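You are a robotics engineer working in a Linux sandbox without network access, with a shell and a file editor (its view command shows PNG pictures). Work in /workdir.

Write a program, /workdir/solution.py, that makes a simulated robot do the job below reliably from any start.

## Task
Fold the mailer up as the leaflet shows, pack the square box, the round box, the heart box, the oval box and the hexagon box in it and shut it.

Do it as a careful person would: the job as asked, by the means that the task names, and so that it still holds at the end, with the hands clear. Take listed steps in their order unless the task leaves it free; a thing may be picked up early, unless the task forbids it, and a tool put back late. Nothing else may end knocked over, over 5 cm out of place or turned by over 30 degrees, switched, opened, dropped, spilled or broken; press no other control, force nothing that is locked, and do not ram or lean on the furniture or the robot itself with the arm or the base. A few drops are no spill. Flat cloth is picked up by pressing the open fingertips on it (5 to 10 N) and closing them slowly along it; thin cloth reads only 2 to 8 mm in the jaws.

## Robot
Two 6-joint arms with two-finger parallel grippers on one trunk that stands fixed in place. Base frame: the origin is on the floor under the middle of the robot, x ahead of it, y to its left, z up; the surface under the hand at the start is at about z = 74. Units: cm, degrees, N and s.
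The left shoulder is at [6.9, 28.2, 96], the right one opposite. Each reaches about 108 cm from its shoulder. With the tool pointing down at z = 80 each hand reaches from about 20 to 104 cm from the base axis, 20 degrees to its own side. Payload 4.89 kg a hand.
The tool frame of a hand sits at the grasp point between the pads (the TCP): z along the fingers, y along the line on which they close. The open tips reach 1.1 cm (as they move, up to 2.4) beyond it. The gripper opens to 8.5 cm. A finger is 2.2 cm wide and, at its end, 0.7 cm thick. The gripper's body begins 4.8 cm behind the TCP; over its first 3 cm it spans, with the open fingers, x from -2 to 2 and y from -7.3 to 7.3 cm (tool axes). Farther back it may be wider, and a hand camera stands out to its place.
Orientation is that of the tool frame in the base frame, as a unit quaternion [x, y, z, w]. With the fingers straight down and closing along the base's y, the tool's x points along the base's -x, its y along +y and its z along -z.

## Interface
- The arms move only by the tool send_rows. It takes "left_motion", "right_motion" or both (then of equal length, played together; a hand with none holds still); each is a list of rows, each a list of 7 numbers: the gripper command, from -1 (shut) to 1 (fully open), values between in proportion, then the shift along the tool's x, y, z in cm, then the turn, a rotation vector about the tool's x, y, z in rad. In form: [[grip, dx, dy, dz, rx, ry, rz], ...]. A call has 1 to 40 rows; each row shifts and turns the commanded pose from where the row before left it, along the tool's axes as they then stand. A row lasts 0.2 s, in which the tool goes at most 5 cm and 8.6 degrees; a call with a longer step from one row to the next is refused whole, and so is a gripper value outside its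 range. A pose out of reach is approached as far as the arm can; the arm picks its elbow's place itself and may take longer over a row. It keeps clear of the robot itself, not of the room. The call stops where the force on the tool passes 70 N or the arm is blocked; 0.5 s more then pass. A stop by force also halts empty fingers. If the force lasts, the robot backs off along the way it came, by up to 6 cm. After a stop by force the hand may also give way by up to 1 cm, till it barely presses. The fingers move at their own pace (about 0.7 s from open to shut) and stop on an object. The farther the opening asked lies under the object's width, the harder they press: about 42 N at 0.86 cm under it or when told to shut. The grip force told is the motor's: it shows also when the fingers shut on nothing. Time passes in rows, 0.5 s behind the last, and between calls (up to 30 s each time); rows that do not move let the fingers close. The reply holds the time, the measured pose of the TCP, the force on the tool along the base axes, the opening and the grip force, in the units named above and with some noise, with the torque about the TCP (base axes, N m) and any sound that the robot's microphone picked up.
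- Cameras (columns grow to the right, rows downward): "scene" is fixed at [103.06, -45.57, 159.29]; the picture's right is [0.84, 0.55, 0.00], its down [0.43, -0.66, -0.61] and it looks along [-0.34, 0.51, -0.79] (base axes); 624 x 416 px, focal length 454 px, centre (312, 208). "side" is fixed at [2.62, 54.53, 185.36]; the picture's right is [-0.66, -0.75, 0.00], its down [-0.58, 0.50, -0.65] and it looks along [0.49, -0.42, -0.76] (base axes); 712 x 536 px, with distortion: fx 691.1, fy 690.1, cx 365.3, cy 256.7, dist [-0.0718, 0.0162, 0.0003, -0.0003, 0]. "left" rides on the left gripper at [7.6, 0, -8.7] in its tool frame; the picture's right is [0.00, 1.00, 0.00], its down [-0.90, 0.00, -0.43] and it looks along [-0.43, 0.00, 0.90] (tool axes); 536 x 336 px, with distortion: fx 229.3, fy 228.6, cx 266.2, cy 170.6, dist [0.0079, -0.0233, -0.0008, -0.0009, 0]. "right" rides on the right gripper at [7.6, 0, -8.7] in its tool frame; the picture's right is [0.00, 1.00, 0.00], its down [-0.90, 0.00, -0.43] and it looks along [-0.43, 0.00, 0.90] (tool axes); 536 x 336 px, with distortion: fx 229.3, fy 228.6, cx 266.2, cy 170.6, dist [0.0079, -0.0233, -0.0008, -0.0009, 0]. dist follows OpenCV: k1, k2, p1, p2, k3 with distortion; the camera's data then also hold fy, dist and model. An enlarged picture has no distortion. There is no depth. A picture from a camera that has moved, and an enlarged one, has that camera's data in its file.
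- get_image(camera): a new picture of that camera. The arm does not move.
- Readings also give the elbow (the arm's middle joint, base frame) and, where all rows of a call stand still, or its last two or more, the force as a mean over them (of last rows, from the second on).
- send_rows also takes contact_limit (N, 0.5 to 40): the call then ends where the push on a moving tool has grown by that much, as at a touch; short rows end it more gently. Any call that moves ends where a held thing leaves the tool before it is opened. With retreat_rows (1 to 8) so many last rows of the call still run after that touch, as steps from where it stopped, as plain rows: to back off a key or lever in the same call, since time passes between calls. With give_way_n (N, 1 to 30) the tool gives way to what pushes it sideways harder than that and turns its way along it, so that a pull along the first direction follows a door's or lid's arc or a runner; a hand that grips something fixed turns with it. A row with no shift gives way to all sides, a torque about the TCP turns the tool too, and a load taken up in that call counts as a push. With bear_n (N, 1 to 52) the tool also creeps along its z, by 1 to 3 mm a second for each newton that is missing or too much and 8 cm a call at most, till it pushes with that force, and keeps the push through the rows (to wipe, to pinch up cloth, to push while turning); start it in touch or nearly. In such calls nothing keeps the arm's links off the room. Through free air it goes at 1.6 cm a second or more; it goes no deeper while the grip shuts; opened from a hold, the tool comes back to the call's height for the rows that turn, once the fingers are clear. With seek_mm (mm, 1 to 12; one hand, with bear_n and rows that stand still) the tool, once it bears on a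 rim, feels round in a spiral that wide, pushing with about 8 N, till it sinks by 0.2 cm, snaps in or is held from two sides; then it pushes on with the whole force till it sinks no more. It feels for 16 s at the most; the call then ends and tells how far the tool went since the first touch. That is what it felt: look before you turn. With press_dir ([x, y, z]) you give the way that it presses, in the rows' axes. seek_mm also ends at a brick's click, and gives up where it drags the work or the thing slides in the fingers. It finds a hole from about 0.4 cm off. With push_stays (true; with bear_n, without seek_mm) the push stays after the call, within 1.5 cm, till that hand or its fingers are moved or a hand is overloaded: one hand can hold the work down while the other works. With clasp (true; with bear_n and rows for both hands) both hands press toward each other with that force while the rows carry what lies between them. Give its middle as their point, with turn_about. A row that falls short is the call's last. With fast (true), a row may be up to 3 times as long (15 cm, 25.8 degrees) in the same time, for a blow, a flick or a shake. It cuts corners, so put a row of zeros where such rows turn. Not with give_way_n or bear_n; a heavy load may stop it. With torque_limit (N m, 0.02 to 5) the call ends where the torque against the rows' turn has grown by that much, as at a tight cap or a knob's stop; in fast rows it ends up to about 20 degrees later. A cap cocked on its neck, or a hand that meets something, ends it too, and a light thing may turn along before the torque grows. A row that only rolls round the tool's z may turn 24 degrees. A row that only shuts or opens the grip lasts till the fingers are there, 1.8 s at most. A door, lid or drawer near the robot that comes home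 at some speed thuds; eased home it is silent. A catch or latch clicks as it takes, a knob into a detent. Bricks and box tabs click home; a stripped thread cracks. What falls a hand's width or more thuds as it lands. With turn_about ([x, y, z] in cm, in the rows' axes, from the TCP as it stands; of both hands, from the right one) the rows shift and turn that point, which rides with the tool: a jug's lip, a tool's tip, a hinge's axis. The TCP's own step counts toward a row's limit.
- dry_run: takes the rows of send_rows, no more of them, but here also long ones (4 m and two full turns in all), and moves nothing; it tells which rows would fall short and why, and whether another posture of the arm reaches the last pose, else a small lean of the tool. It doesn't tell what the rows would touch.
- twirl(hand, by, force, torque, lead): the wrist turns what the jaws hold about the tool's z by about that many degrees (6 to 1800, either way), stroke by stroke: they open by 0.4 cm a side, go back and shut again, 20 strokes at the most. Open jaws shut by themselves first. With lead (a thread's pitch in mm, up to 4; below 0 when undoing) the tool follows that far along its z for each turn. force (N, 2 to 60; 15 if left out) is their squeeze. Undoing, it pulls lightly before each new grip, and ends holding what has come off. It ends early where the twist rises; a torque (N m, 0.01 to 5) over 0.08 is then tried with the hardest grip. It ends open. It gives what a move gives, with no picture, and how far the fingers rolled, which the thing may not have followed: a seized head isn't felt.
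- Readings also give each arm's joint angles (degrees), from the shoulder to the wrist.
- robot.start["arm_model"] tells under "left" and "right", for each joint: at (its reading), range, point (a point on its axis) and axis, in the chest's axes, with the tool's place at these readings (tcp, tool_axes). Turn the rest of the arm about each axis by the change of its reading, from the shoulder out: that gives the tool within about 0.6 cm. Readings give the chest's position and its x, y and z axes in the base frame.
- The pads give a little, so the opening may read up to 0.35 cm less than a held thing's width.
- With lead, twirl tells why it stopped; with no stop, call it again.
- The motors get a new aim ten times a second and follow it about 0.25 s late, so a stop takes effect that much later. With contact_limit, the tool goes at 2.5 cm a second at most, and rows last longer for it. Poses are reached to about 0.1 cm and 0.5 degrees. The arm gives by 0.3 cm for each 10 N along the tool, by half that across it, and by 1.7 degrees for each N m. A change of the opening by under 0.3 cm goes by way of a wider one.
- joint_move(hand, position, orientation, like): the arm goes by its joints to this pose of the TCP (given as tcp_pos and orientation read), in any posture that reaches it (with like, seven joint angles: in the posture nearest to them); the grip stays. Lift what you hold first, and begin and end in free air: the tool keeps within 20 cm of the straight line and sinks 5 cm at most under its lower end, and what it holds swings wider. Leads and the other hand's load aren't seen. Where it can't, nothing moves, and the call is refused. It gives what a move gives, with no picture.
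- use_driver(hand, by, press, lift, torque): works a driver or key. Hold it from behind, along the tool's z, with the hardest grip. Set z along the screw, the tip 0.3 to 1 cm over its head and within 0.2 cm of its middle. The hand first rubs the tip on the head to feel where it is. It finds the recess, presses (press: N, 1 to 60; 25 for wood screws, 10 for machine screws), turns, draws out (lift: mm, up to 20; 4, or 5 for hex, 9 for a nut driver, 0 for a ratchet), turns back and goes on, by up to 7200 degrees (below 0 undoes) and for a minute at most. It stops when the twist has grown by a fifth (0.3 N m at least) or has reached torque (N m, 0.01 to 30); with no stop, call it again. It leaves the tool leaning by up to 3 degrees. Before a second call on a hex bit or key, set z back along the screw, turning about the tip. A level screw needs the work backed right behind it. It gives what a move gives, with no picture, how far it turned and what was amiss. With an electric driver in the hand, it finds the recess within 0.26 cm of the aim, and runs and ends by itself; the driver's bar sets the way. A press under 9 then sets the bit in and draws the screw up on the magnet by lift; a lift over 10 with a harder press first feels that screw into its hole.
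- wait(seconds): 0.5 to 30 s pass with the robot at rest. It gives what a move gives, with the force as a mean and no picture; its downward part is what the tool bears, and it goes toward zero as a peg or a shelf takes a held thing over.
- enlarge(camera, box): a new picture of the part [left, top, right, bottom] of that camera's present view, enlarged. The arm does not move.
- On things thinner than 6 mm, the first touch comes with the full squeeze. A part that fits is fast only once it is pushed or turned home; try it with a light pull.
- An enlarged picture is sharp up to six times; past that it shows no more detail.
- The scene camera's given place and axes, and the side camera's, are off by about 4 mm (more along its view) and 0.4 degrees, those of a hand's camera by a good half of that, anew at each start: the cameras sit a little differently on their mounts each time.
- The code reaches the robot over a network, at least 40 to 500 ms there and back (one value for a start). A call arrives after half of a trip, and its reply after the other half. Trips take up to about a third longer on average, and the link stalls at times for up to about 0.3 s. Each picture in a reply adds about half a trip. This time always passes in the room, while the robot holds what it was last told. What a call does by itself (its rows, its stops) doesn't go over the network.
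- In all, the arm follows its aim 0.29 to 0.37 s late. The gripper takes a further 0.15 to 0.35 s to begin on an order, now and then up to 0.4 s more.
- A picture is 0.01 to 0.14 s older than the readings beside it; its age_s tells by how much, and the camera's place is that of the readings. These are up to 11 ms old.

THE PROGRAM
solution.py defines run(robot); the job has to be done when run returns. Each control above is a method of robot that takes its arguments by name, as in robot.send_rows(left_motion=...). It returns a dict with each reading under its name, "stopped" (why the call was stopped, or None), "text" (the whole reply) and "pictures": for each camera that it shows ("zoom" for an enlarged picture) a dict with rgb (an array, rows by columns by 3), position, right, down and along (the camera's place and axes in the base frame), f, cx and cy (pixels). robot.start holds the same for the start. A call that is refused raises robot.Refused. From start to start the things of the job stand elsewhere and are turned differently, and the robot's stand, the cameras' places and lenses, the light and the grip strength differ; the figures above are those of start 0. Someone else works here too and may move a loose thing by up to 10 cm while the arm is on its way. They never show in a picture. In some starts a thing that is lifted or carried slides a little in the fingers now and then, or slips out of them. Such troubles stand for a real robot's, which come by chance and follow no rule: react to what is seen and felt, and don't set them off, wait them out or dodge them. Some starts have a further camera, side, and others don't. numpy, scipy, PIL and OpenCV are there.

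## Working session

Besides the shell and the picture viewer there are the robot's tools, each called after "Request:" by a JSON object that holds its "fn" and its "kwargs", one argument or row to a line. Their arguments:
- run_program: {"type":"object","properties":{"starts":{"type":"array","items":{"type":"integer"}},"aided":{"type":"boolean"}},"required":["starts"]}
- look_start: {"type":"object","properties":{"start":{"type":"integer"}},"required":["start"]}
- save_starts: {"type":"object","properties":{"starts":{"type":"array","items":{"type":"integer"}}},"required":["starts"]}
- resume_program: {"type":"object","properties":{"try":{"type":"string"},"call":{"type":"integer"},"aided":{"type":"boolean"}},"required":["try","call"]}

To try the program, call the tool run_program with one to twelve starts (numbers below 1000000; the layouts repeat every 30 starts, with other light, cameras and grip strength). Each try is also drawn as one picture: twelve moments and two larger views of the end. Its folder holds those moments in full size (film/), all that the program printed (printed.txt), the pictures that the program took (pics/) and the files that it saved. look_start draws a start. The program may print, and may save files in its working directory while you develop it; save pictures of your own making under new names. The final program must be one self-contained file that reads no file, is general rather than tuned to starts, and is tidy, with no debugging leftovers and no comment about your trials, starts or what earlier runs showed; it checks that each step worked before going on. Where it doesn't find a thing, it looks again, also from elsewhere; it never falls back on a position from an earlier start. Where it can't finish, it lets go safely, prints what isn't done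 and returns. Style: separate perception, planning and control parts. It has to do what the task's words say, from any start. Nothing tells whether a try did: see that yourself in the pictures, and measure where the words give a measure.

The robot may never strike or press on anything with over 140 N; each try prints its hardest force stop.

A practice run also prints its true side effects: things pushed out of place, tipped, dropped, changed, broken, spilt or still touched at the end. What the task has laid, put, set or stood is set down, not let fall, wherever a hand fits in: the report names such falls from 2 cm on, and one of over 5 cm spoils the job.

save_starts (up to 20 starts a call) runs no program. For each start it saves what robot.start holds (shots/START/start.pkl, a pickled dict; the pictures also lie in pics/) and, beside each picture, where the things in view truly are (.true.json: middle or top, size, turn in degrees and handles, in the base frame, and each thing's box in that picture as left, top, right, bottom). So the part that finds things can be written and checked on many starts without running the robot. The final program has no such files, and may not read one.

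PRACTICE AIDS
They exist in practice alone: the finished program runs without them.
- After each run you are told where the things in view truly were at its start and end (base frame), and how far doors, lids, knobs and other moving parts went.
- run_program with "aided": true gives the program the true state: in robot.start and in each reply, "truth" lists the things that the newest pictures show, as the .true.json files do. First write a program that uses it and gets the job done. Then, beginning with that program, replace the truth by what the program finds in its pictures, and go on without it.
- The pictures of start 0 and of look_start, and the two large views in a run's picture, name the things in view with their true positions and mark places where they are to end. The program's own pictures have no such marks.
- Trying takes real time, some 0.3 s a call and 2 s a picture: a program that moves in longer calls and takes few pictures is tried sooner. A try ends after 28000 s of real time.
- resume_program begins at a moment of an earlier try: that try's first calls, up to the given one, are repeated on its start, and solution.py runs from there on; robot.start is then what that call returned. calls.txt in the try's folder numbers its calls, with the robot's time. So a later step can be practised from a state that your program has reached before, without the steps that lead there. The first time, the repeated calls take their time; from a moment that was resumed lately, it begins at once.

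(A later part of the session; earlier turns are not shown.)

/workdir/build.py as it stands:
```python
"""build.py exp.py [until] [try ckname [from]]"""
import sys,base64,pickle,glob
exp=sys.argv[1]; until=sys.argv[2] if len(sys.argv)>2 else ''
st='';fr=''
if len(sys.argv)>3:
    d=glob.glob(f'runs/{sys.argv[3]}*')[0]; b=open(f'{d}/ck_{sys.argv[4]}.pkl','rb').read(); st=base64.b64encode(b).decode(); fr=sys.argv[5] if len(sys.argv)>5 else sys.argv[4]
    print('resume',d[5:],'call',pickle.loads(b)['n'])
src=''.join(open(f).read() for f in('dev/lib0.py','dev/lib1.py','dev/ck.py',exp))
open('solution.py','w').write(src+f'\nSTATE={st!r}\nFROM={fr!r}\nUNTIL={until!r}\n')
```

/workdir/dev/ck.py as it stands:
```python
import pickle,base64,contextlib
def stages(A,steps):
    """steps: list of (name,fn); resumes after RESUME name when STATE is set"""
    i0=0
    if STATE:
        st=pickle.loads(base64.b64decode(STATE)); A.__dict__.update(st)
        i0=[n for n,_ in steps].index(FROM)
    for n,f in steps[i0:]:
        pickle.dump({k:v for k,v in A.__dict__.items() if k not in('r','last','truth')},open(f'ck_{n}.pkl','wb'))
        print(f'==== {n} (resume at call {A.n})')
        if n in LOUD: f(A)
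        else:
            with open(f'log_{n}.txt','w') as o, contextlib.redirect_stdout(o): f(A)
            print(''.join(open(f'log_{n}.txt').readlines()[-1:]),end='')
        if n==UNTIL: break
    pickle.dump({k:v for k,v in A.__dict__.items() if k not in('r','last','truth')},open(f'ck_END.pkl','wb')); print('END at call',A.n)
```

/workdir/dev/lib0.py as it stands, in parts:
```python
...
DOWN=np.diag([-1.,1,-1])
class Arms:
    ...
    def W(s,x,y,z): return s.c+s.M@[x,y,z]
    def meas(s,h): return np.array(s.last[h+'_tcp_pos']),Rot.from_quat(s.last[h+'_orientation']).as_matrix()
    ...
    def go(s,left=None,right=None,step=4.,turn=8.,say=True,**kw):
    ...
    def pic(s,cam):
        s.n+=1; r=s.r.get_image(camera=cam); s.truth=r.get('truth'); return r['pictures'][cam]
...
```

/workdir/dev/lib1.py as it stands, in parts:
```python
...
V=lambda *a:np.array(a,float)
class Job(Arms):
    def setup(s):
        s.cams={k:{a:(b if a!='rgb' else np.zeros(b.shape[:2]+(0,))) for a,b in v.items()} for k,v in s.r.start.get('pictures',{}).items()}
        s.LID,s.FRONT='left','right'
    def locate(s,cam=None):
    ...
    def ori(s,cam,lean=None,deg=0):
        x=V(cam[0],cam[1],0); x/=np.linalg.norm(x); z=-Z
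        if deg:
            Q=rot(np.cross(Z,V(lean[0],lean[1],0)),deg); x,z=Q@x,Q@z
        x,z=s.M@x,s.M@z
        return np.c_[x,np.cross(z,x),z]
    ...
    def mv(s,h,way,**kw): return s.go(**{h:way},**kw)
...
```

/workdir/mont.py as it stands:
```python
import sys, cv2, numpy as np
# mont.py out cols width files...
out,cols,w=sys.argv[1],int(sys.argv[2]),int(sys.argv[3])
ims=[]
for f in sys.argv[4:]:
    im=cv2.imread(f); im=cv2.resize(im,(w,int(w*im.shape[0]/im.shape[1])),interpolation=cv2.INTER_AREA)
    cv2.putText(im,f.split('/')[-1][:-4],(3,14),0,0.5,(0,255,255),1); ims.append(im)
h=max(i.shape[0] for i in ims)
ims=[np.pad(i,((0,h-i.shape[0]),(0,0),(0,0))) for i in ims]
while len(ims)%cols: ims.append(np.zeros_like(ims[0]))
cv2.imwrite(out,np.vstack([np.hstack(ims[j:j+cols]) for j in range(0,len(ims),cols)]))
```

View /workdir/pics/m.png

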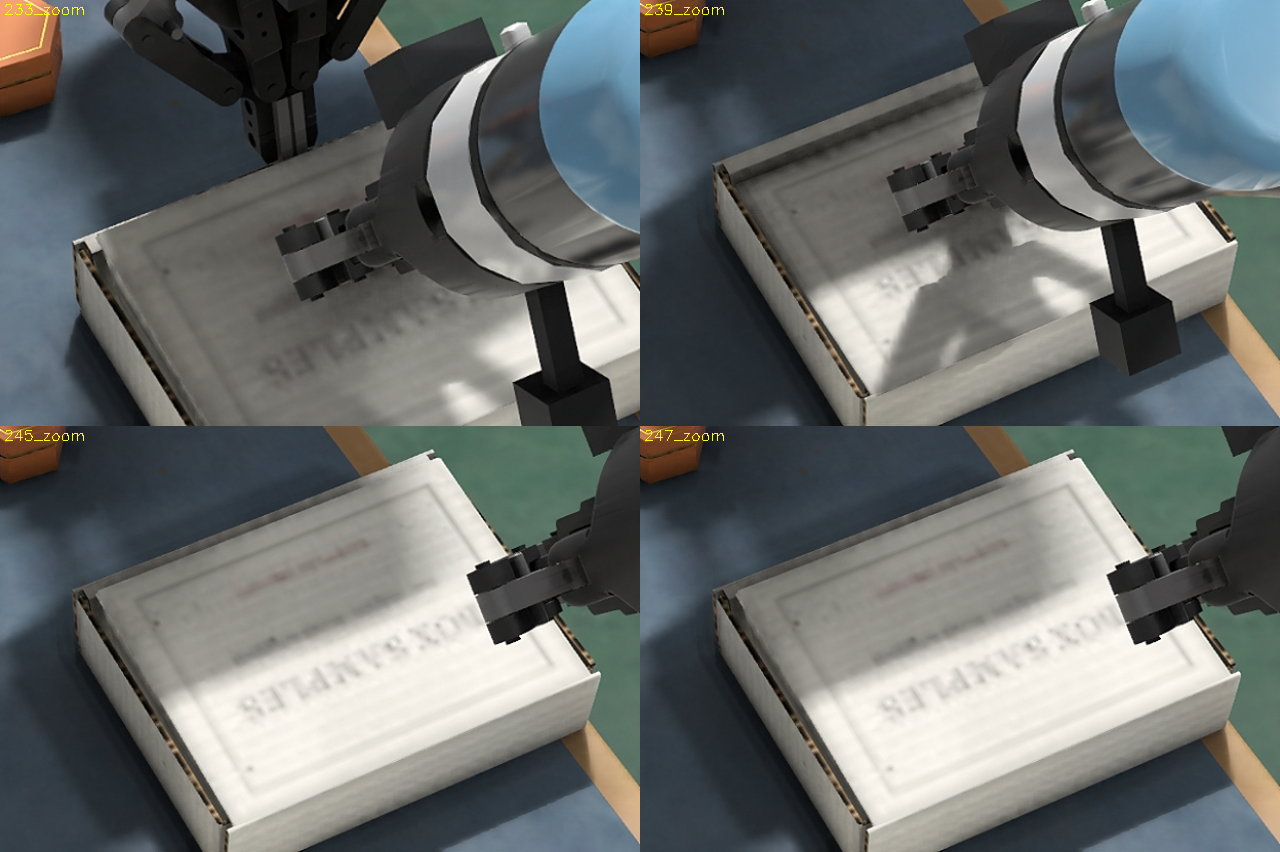

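```bash
cd /workdir; python3 - <<'E'
import pickle,json,glob,numpy as np
for n in range(20):
    s=pickle.load(open(f'shots/{n}/start.pkl','rb'))
    T={}
    for f in glob.glob(f'shots/{n}/pics/*.true.json'):
        for t in json.load(open(f))['things']: T[t['name']]=t
    m=T['mailer']
    print(n,m['centre'],m['yaw'],m['size'],m['foot_top_z'],list(s['pictures']),s['left_tcp_pos'],s['right_tcp_pos'])
    print('    ',[(k[:3],T[k]['centre'][:2]) for k in T if k.endswith('box')],[ (k,T[k].get('centre')) for k in T if 'mailer' not in k and not k.endswith('box')], s['chest position'])
print(s.keys()); print({k:(v if k!='rgb' else v.shape) for k,v in s['pictures']['left'].items()}); print({k:(v if k!='rgb' else v.shape) for k,v in s['pictures']['scene'].items()})
E
python3 mont.py pics/m.png 4 480 $(for n in 0 1 2 3 4 6 7 8 9 10 11 12 13 14 15 16; do echo shots/$n/pics/000_scene.png; done); cat dev/camu.py
```

```text
0 [78.9, -3.2, 74.1] 31.0 [18.3, 14.3, 0.3] [74.0, 74.3] ['scene', 'right', 'left', 'side'] [59.7, 32.23, 101.42] [66.58, -34.01, 103.46]
     [('squ', [95.1, -18.7]), ('rou', [73.8, 33.0]), ('hea', [64.2, -23.0]), ('ova', [67.6, 43.4]), ('hex', [75.0, -30.2])] [] [0.01, 0.0, 95.98]
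1 [79.4, -7.8, 74.1] 4.0 [18.3, 14.3, 0.3] [74.0, 74.3] ['scene', 'right', 'left', 'side'] [57.7, 17.9, 97.44] [53.64, -32.81, 105.69]
     [('squ', [74.8, -32.1]), ('rou', [70.9, 29.6]), ('hea', [83.0, -31.3]), ('ova', [85.6, 34.2]), ('hex', [96.2, -26.0])] [] [-0.01, 0.01, 96.01]
2 [79.1, -6.0, 74.1] -24.0 [18.3, 14.3, 0.3] [74.0, 74.3] ['scene', 'right', 'left', 'side'] [59.02, 20.25, 106.23] [51.89, -21.19, 106.16]
     [('squ', [90.9, -22.8]), ('rou', [74.3, 33.1]), ('hea', [68.3, -26.3]), ('ova', [97.3, 25.5]), ('hex', [71.4, -35.8])] [] [0.0, -0.0, 95.98]
3 [82.9, -5.0, 74.1] 27.0 [18.3, 14.3, 0.3] [74.0, 74.3] ['scene', 'right', 'left', 'side'] [53.35, 17.26, 108.1] [66.1, -28.13, 101.74]
     [('squ', [83.9, -36.0]), ('rou', [82.4, 28.8]), ('hea', [95.5, -28.6]), ('ova', [74.6, 27.3]), ('hex', [69.6, -21.3])] [] [-0.03, 0.02, 95.99]
4 [78.1, -14.1, 74.1] 30.0 [18.3, 14.3, 0.3] [74.0, 74.3] ['scene', 'right', 'left', 'side'] [55.45, 8.23, 102.07] [52.66, -33.41, 105.19]
     [('squ', [93.2, -41.1]), ('rou', [77.5, 32.0]), ('hea', [97.7, -31.4]), ('ova', [80.8, 14.5]), ('hex', [66.0, -35.3])] [] [-0.0, -0.01, 96.01]
5 [73.7, -2.5, 74.1] 0.0 [18.3, 14.3, 0.3] [74.0, 74.3] ['scene', 'right', 'left', 'side'] [62.62, 21.42, 101.27] [68.99, -33.07, 100.31]
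     [('squ', [66.2, -36.5]), ('rou', [92.2, 17.1]), ('hea', [89.2, -29.6]), ('ova', [83.8, 35.6]), ('hex', [74.8, -29.4])] [] [-0.0, 0.02, 96.02]
6 [76.1, -0.2, 74.1] -30.0 [18.3, 14.3, 0.3] [74.0, 74.3] ['scene', 'right', 'left', 'side'] [38.59, 61.43, 102.88] [62.12, -25.06, 102.13]
     [('squ', [68.3, -27.4]), ('rou', [90.7, 39.4]), ('hea', [86.4, -21.5]), ('ova', [83.3, 34.3]), ('hex', [76.3, -28.4])] [] [-0.0, 0.0, 96.0]
7 [75.9, -3.8, 74.1] -21.0 [18.3, 14.3, 0.3] [74.0, 74.3] ['scene', 'right', 'left', 'side'] [70.09, 21.11, 99.31] [65.08, -34.09, 99.08]
     [('squ', [68.5, -31.5]), ('rou', [64.3, 17.9]), ('hea', [64.9, -20.4]), ('ova', [87.4, 28.3]), ('hex', [79.5, -28.7])] [] [0.01, -0.01, 96.0]
8 [83.5, -4.6, 74.1] -6.0 [18.3, 14.3, 0.3] [74.0, 74.3] ['scene', 'right', 'left', 'side'] [64.99, 29.39, 98.35] [51.72, -21.54, 105.34]
     [('squ', [67.5, -27.0]), ('rou', [87.4, 36.9]), ('hea', [80.4, -40.2]), ('ova', [69.4, 28.1]), ('hex', [75.6, -29.3])] [] [-0.0, -0.01, 96.0]
9 [73.9, -1.5, 74.1] -4.0 [18.3, 14.3, 0.3] [74.0, 74.3] ['scene', 'right', 'left', 'side'] [52.55, 19.49, 105.51] [52.44, -19.8, 105.06]
     [('squ', [70.5, -30.6]), ('rou', [80.0, 33.8]), ('hea', [80.6, -28.2]), ('ova', [92.8, 21.6]), ('hex', [91.9, -23.3])] [] [0.0, 0.02, 96.0]
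10 [84.0, 0.3, 74.1] 24.0 [18.3, 14.3, 0.3] [74.0, 74.3] ['scene', 'right', 'left', 'side'] [61.6, 20.58, 97.56] [71.56, -32.84, 98.25]
     [('squ', [96.7, -25.9]), ('rou', [89.9, 33.5]), ('hea', [87.1, -22.9]), ('ova', [96.0, 46.2]), ('hex', [77.1, -23.9])] [] [-0.0, -0.0, 96.01]
11 [83.5, -13.7, 74.1] 0.0 [18.3, 14.3, 0.3] [74.0, 74.3] ['scene', 'right', 'left', 'side'] [54.72, 12.2, 101.4] [58.15, -33.62, 105.87]
     [('squ', [70.2, -34.0]), ('rou', [80.1, 23.0]), ('hea', [75.9, -43.6]), ('ova', [69.3, 7.9]), ('hex', [85.7, -35.8])] [] [0.02, 0.0, 96.0]
12 [79.9, -0.8, 74.1] -5.0 [18.3, 14.3, 0.3] [74.0, 74.3] ['scene', 'right', 'left', 'side'] [60.07, 15.79, 99.41] [59.54, -29.66, 97.3]
     [('squ', [73.9, -23.2]), ('rou', [60.8, 17.6]), ('hea', [92.0, -37.8]), ('ova', [87.8, 32.4]), ('hex', [67.4, -30.7])] [] [0.01, -0.0, 96.01]
13 [79.0, 5.8, 74.1] -172.0 [18.3, 14.3, 0.3] [74.0, 74.3] ['scene', 'right', 'left', 'side'] [53.46, 16.83, 101.54] [61.58, -31.61, 101.07]
     [('squ', [73.1, -29.5]), ('rou', [73.4, 32.4]), ('hea', [108.9, -18.6]), ('ova', [99.7, 27.6]), ('hex', [81.9, -32.9])] [] [0.0, 0.0, 96.01]
14 [76.0, -5.9, 74.1] 19.0 [18.3, 14.3, 0.3] [74.0, 74.3] ['scene', 'right', 'left', 'side'] [57.08, 17.83, 99.1] [55.41, -28.94, 105.68]
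     [('squ', [79.9, -27.2]), ('rou', [70.4, 27.3]), ('hea', [70.6, -30.1]), ('ova', [87.2, 16.8]), ('hex', [91.2, -33.0])] [] [-0.0, 0.0, 96.0]
15 [82.3, -9.2, 74.1] 2.0 [18.3, 14.3, 0.3] [74.0, 74.3] ['scene', 'right', 'left', 'side'] [54.45, 13.26, 97.82] [65.71, -46.86, 105.92]
     [('squ', [72.3, -39.2]), ('rou', [66.6, -3.6]), ('hea', [79.3, -48.2]), ('ova', [75.1, 24.3]), ('hex', [89.9, -33.6])] [] [-0.01, 0.01, 96.0]
16 [81.2, -5.4, 74.1] -10.0 [18.3, 14.3, 0.3] [74.0, 74.3] ['scene', 'right', 'left', 'side'] [41.23, 57.96, 110.74] [57.41, -29.07, 107.26]
     [('squ', [88.2, -37.4]), ('rou', [87.5, 28.0]), ('hea', [72.4, -37.5]), ('ova', [99.0, 23.8]), ('hex', [83.5, -26.8])] [] [-0.02, 0.0, 95.98]
17 [77.1, -12.4, 74.1] 21.0 [18.3, 14.3, 0.3] [74.0, 74.3] ['scene', 'right', 'left', 'side'] [54.19, 14.41, 100.93] [64.31, -35.09, 102.18]
     [('squ', [78.9, -37.2]), ('rou', [65.4, 25.6]), ('hea', [62.6, -32.3]), ('ova', [87.0, 20.6]), ('hex', [98.3, -34.1])] [] [-0.02, 0.0, 95.99]
18 [82.4, -11.0, 74.1] -7.0 [18.3, 14.3, 0.3] [74.0, 74.3] ['scene', 'right', 'left', 'side'] [65.15, 15.35, 101.43] [56.93, -29.75, 99.83]
     [('squ', [97.7, -34.3]), ('rou', [70.6, 22.8]), ('hea', [76.5, -37.8]), ('ova', [84.9, 35.5]), ('hex', [89.3, -37.4])] [] [-0.01, 0.0, 96.01]
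19 [77.2, -10.8, 74.1] -5.0 [18.3, 14.3, 0.3] [74.0, 74.3] ['scene', 'right', 'left', 'side'] [68.77, 17.1, 99.21] [57.31, -28.23, 105.31]
     [('squ', [71.2, -37.0]), ('rou', [85.2, 21.4]), ('hea', [92.7, -37.0]), ('ova', [65.6, 19.9]), ('hex', [103.0, -36.0])] [] [0.01, -0.01, 95.99]
dict_keys(['stopped', 'text', 't', 'left_tcp_pos', 'left_orientation', 'left_wrist_force', 'left_moment', 'left_opening', 'left_gripper_force', 'left_joint angles', 'left_elbow', 'right_tcp_pos', 'right_orientation', 'right_wrist_force', 'right_moment', 'right_opening', 'right_gripper_force', 'right_joint angles', 'right_elbow', 'chest position', 'chest axes', 'pictures', 'arm_model'])
{'position': array([ 61.15,  17.06, 107.92]), 'right': array([ 9.e-04,  1.e+00, -1.e-03]), 'down': array([ 9.026e-01, -4.000e-04,  4.303e-01]), 'along': array([ 0.4303, -0.0013, -0.9026]), 'f': 229.3, 'cx': 266.2, 'cy': 170.6, 'fy': 228.6, 'dist': array([ 0.0079, -0.0233, -0.0008, -0.0009,  0.    ]), 'model': 'radial', 'age_s': 0.046, 'rgb': (336, 536, 3)}
{'position': array([ 71.38, -63.4 , 154.79]), 'right': array([ 0.9408, -0.3391,  0.    ]), 'down': array([-0.2787, -0.7733, -0.5694]), 'along': array([ 0.1931,  0.5357, -0.822 ]), 'f': 476.6, 'cx': 312.0, 'cy': 208.0, 'age_s': 0.029, 'rgb': (416, 624, 3)}
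import numpy as np, cv2
def project(c,P):
    d=np.asarray(P,float)-np.asarray(c['position']); z=d@np.asarray(c['along']); x=d@np.asarray(c['right'])/z; y=d@np.asarray(c['down'])/z
    k=c.get('dist')
    if k is not None:
        r=x*x+y*y; g=1+k[0]*r+k[1]*r*r+k[4]*r**3
        x,y=x*g+2*k[2]*x*y+k[3]*(r+2*x*x),y*g+k[2]*(r+2*y*y)+2*k[3]*x*y
        x=np.where(r>2.2,1e3,x)
    return np.stack([np.where(z>0,x*c['f']+c['cx'],-1e4),y*c.get('fy',c['f'])+c['cy']],-1)
```

View /workdir/pics/m.png

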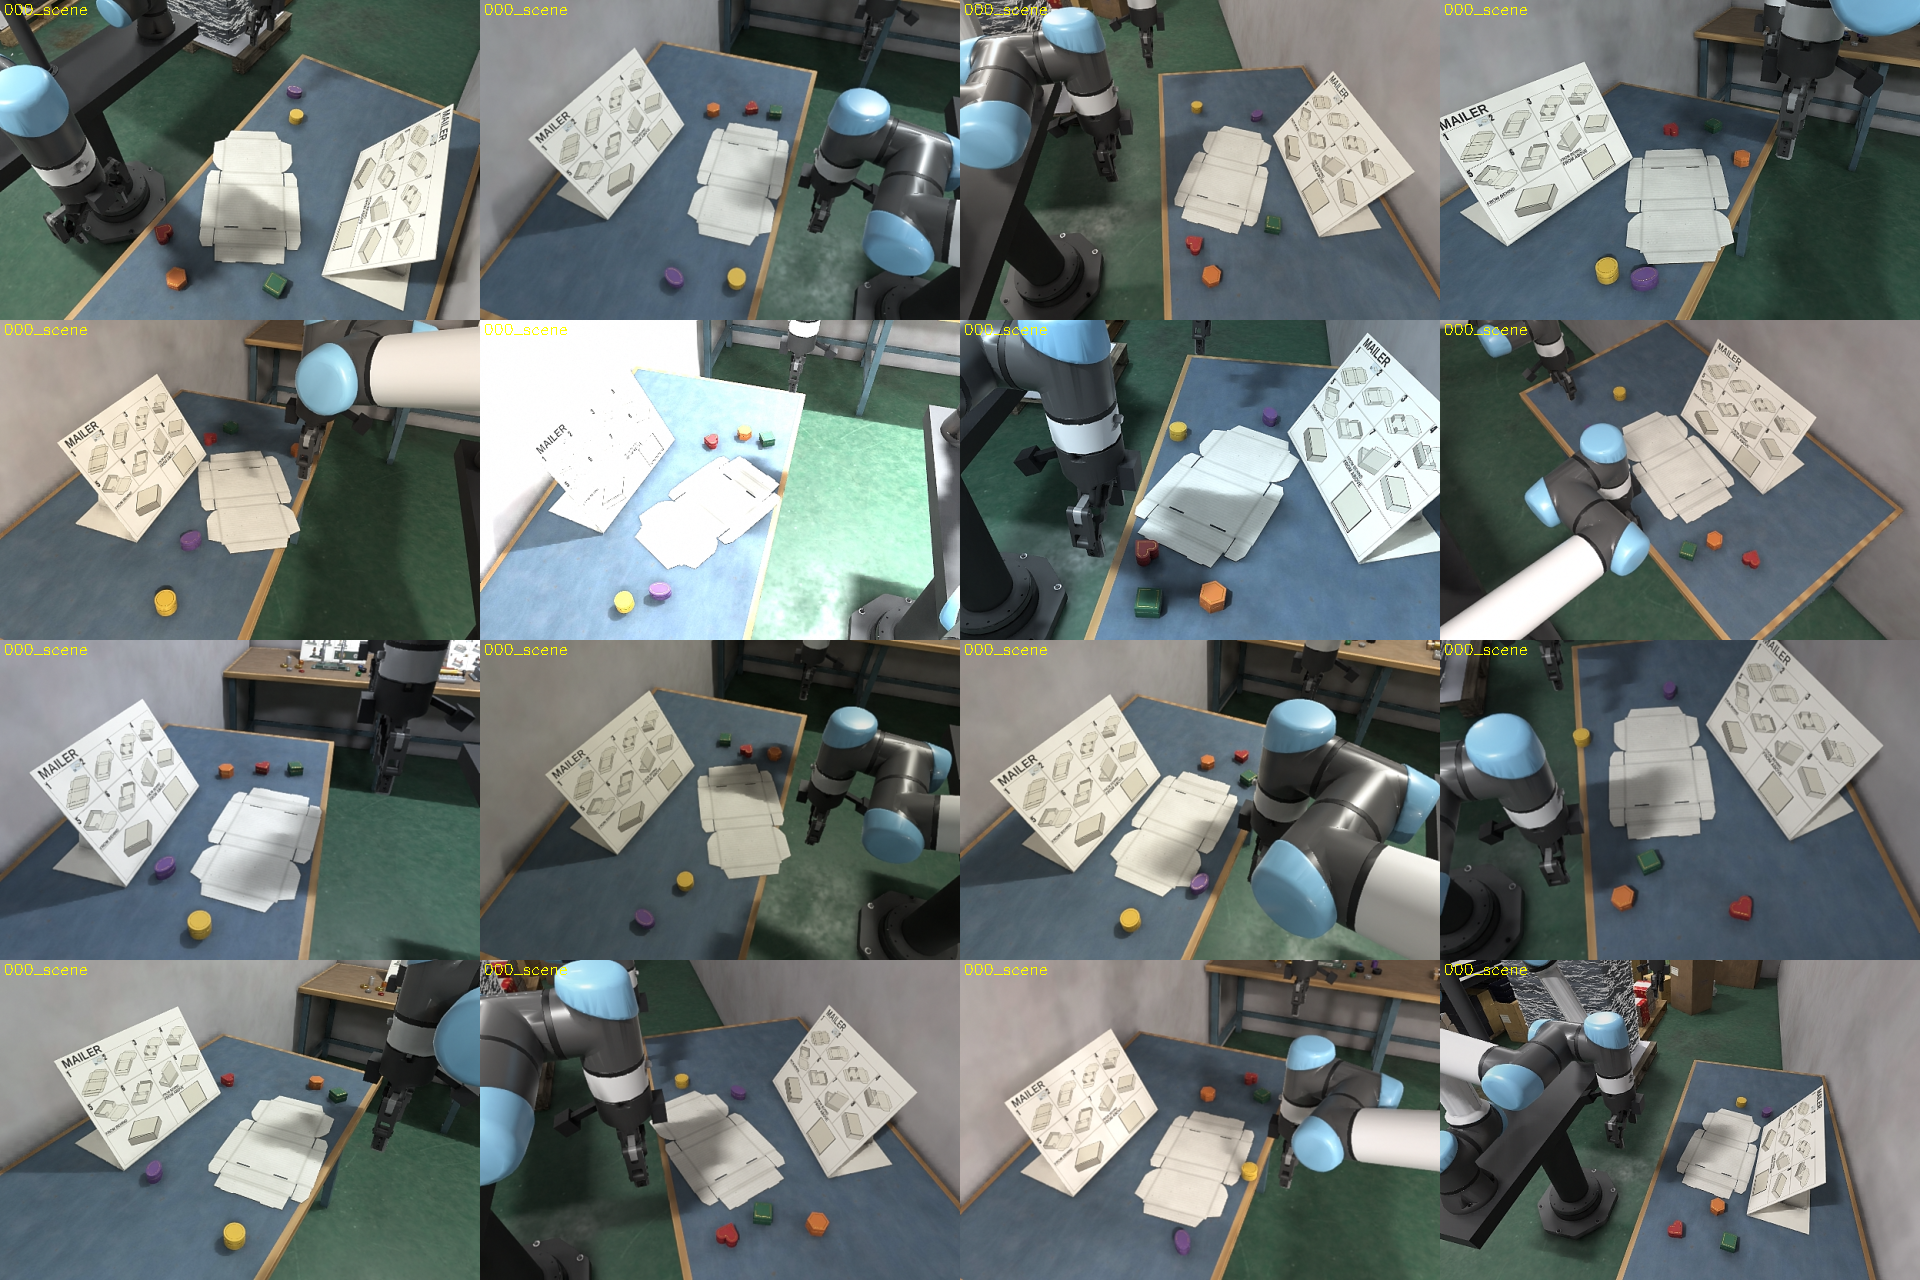

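```bash
cd /workdir; python3 mont.py pics/m.png 5 380 $(for n in 0 1 2 3 4 5 6 7 8 9 10 11 12 13 14 15 16 17 18 19; do echo shots/$n/pics/000_right.png; done) $(for n in 1 6 10 13 15; do echo shots/$n/pics/000_left.png; done)
```

```text
(no output)
```

View /workdir/pics/m.png

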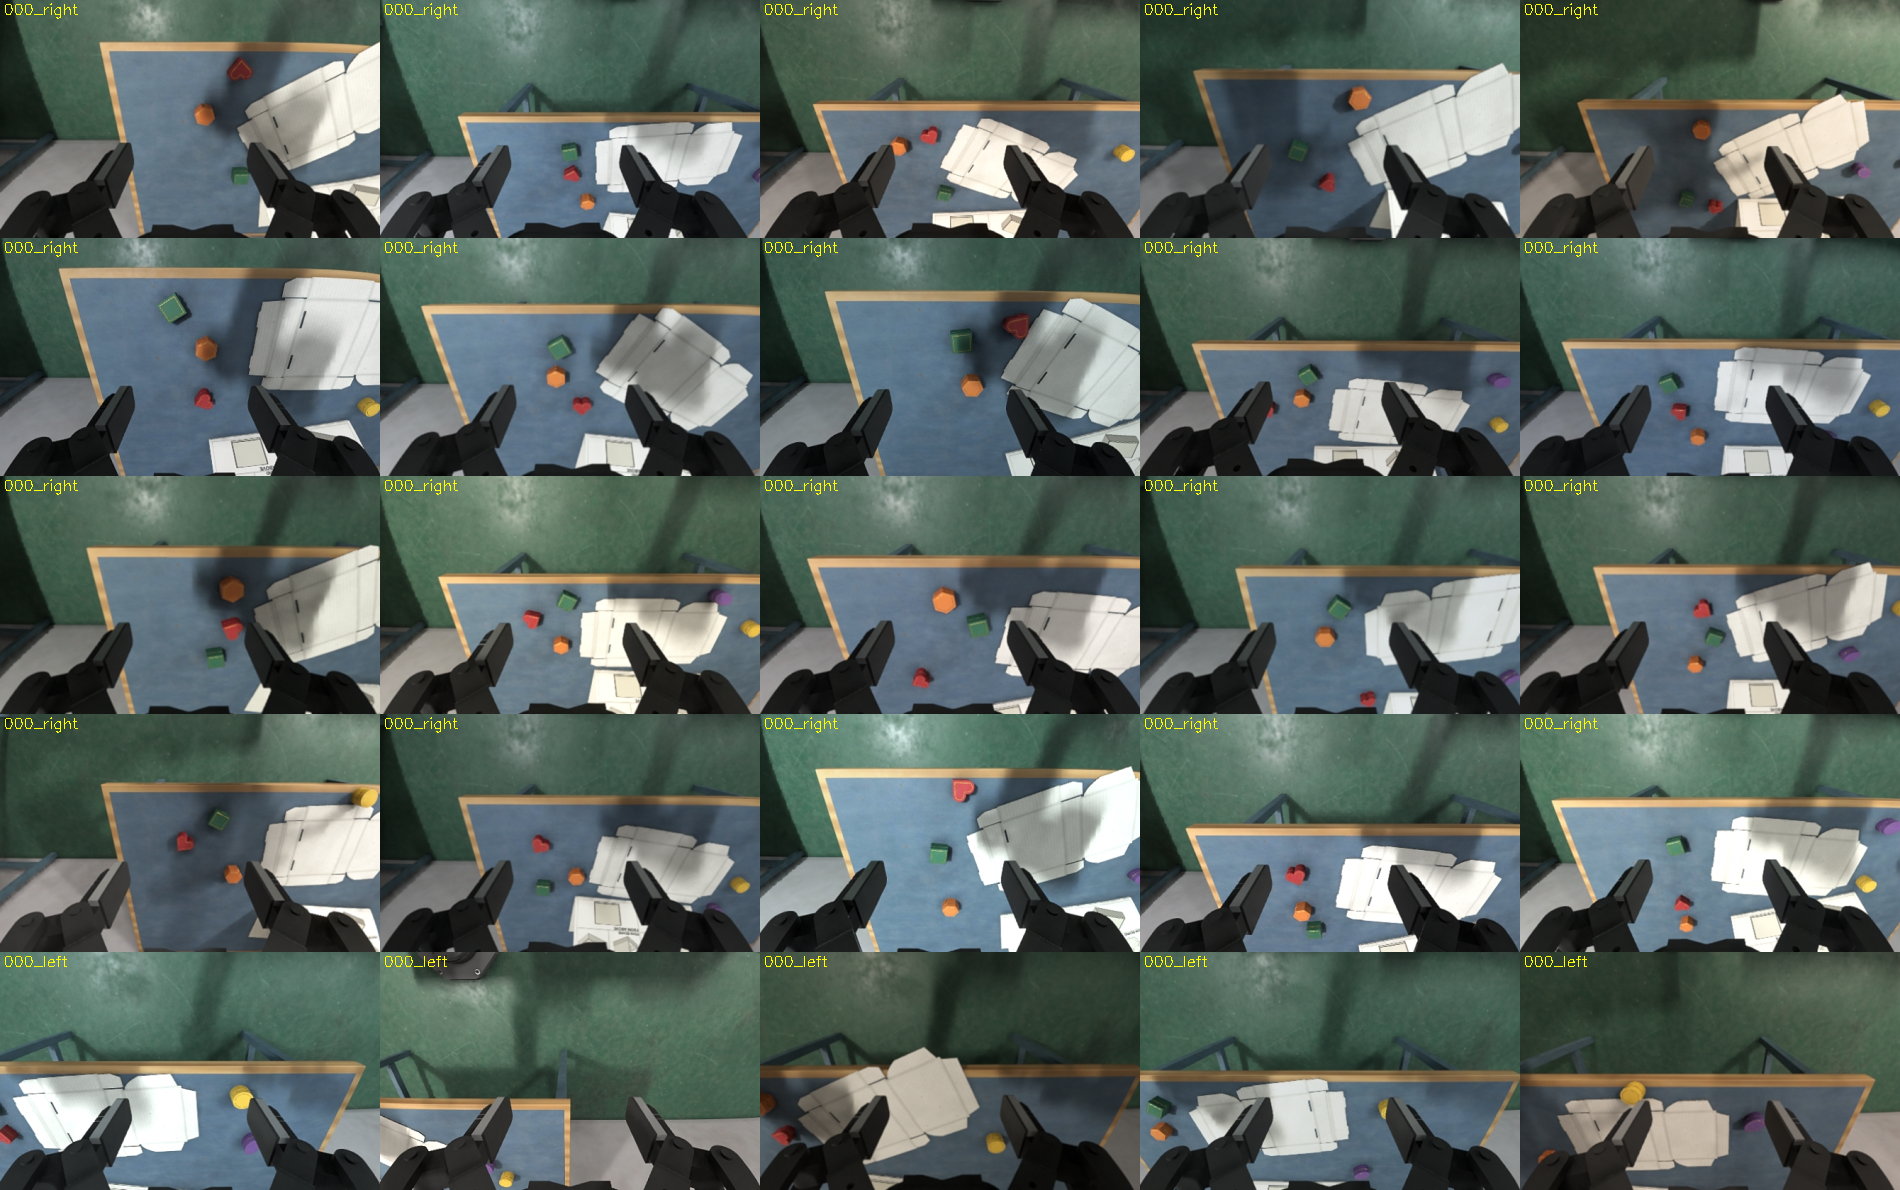

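```bash
cd /workdir; cat > dev/e9.py <<'E'
def run(robot):
    import pickle
    A=Job(robot); A.setup(); A.strict=False; out=[]; S=[(None,)]*2
    def snap(h,tag): out.append((tag,h,A.pic(h),A.meas(h)))
    A.go(left=[(A.p['left']+Z*4,None,1),(V(70,28,114),DOWN)]+S,right=[(A.p['right']+Z*4,None,1),(V(70,-28,114),DOWN)]+S,say=0)
    snap('left','survey'); T=list(A.truth); snap('right','survey'); T+=A.truth
    A.go(left=[(V(66,40,114),DOWN)],right=[(V(70,-2,114),DOWN)]+S,say=0); snap('right','survey'); T+=A.truth
    T={t['name']:t for t in T}; A.last['truth']=list(T.values()); A.locate()
    c,M=A.c,A.M; mid=A.W(0,6,0); A.M=np.eye(3)
    for h,sd in(('right',-1),('left',1)):
        for d,P in(((-1,0),mid+V(1,0,24)),((0,sd),mid+V(-2,6*sd,22)),((-1,sd),mid+V(-2,12*sd,18))):
            A.mv(h,[(P,A.ori(d))]+S,say=0); snap(h,'calib')
        for n,t in T.items():
            if n.endswith('box') and t['centre'][1]*sd>0 and t['centre'][0]<97:
                A.mv(h,[(V(t['centre'][0]-2,t['centre'][1],74+14),DOWN)]+S,say=0); snap(h,n); out[-1]+=({t['name']:t for t in A.truth}.get(n),)
        A.mv(h,[(V(66,40*sd,108),DOWN)],say=0)
    pickle.dump(dict(views=out,T=T,c=c,M=M),open('views.pkl','wb'))
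E
python3 build.py dev/e9.py
```

```text
(no output)
```

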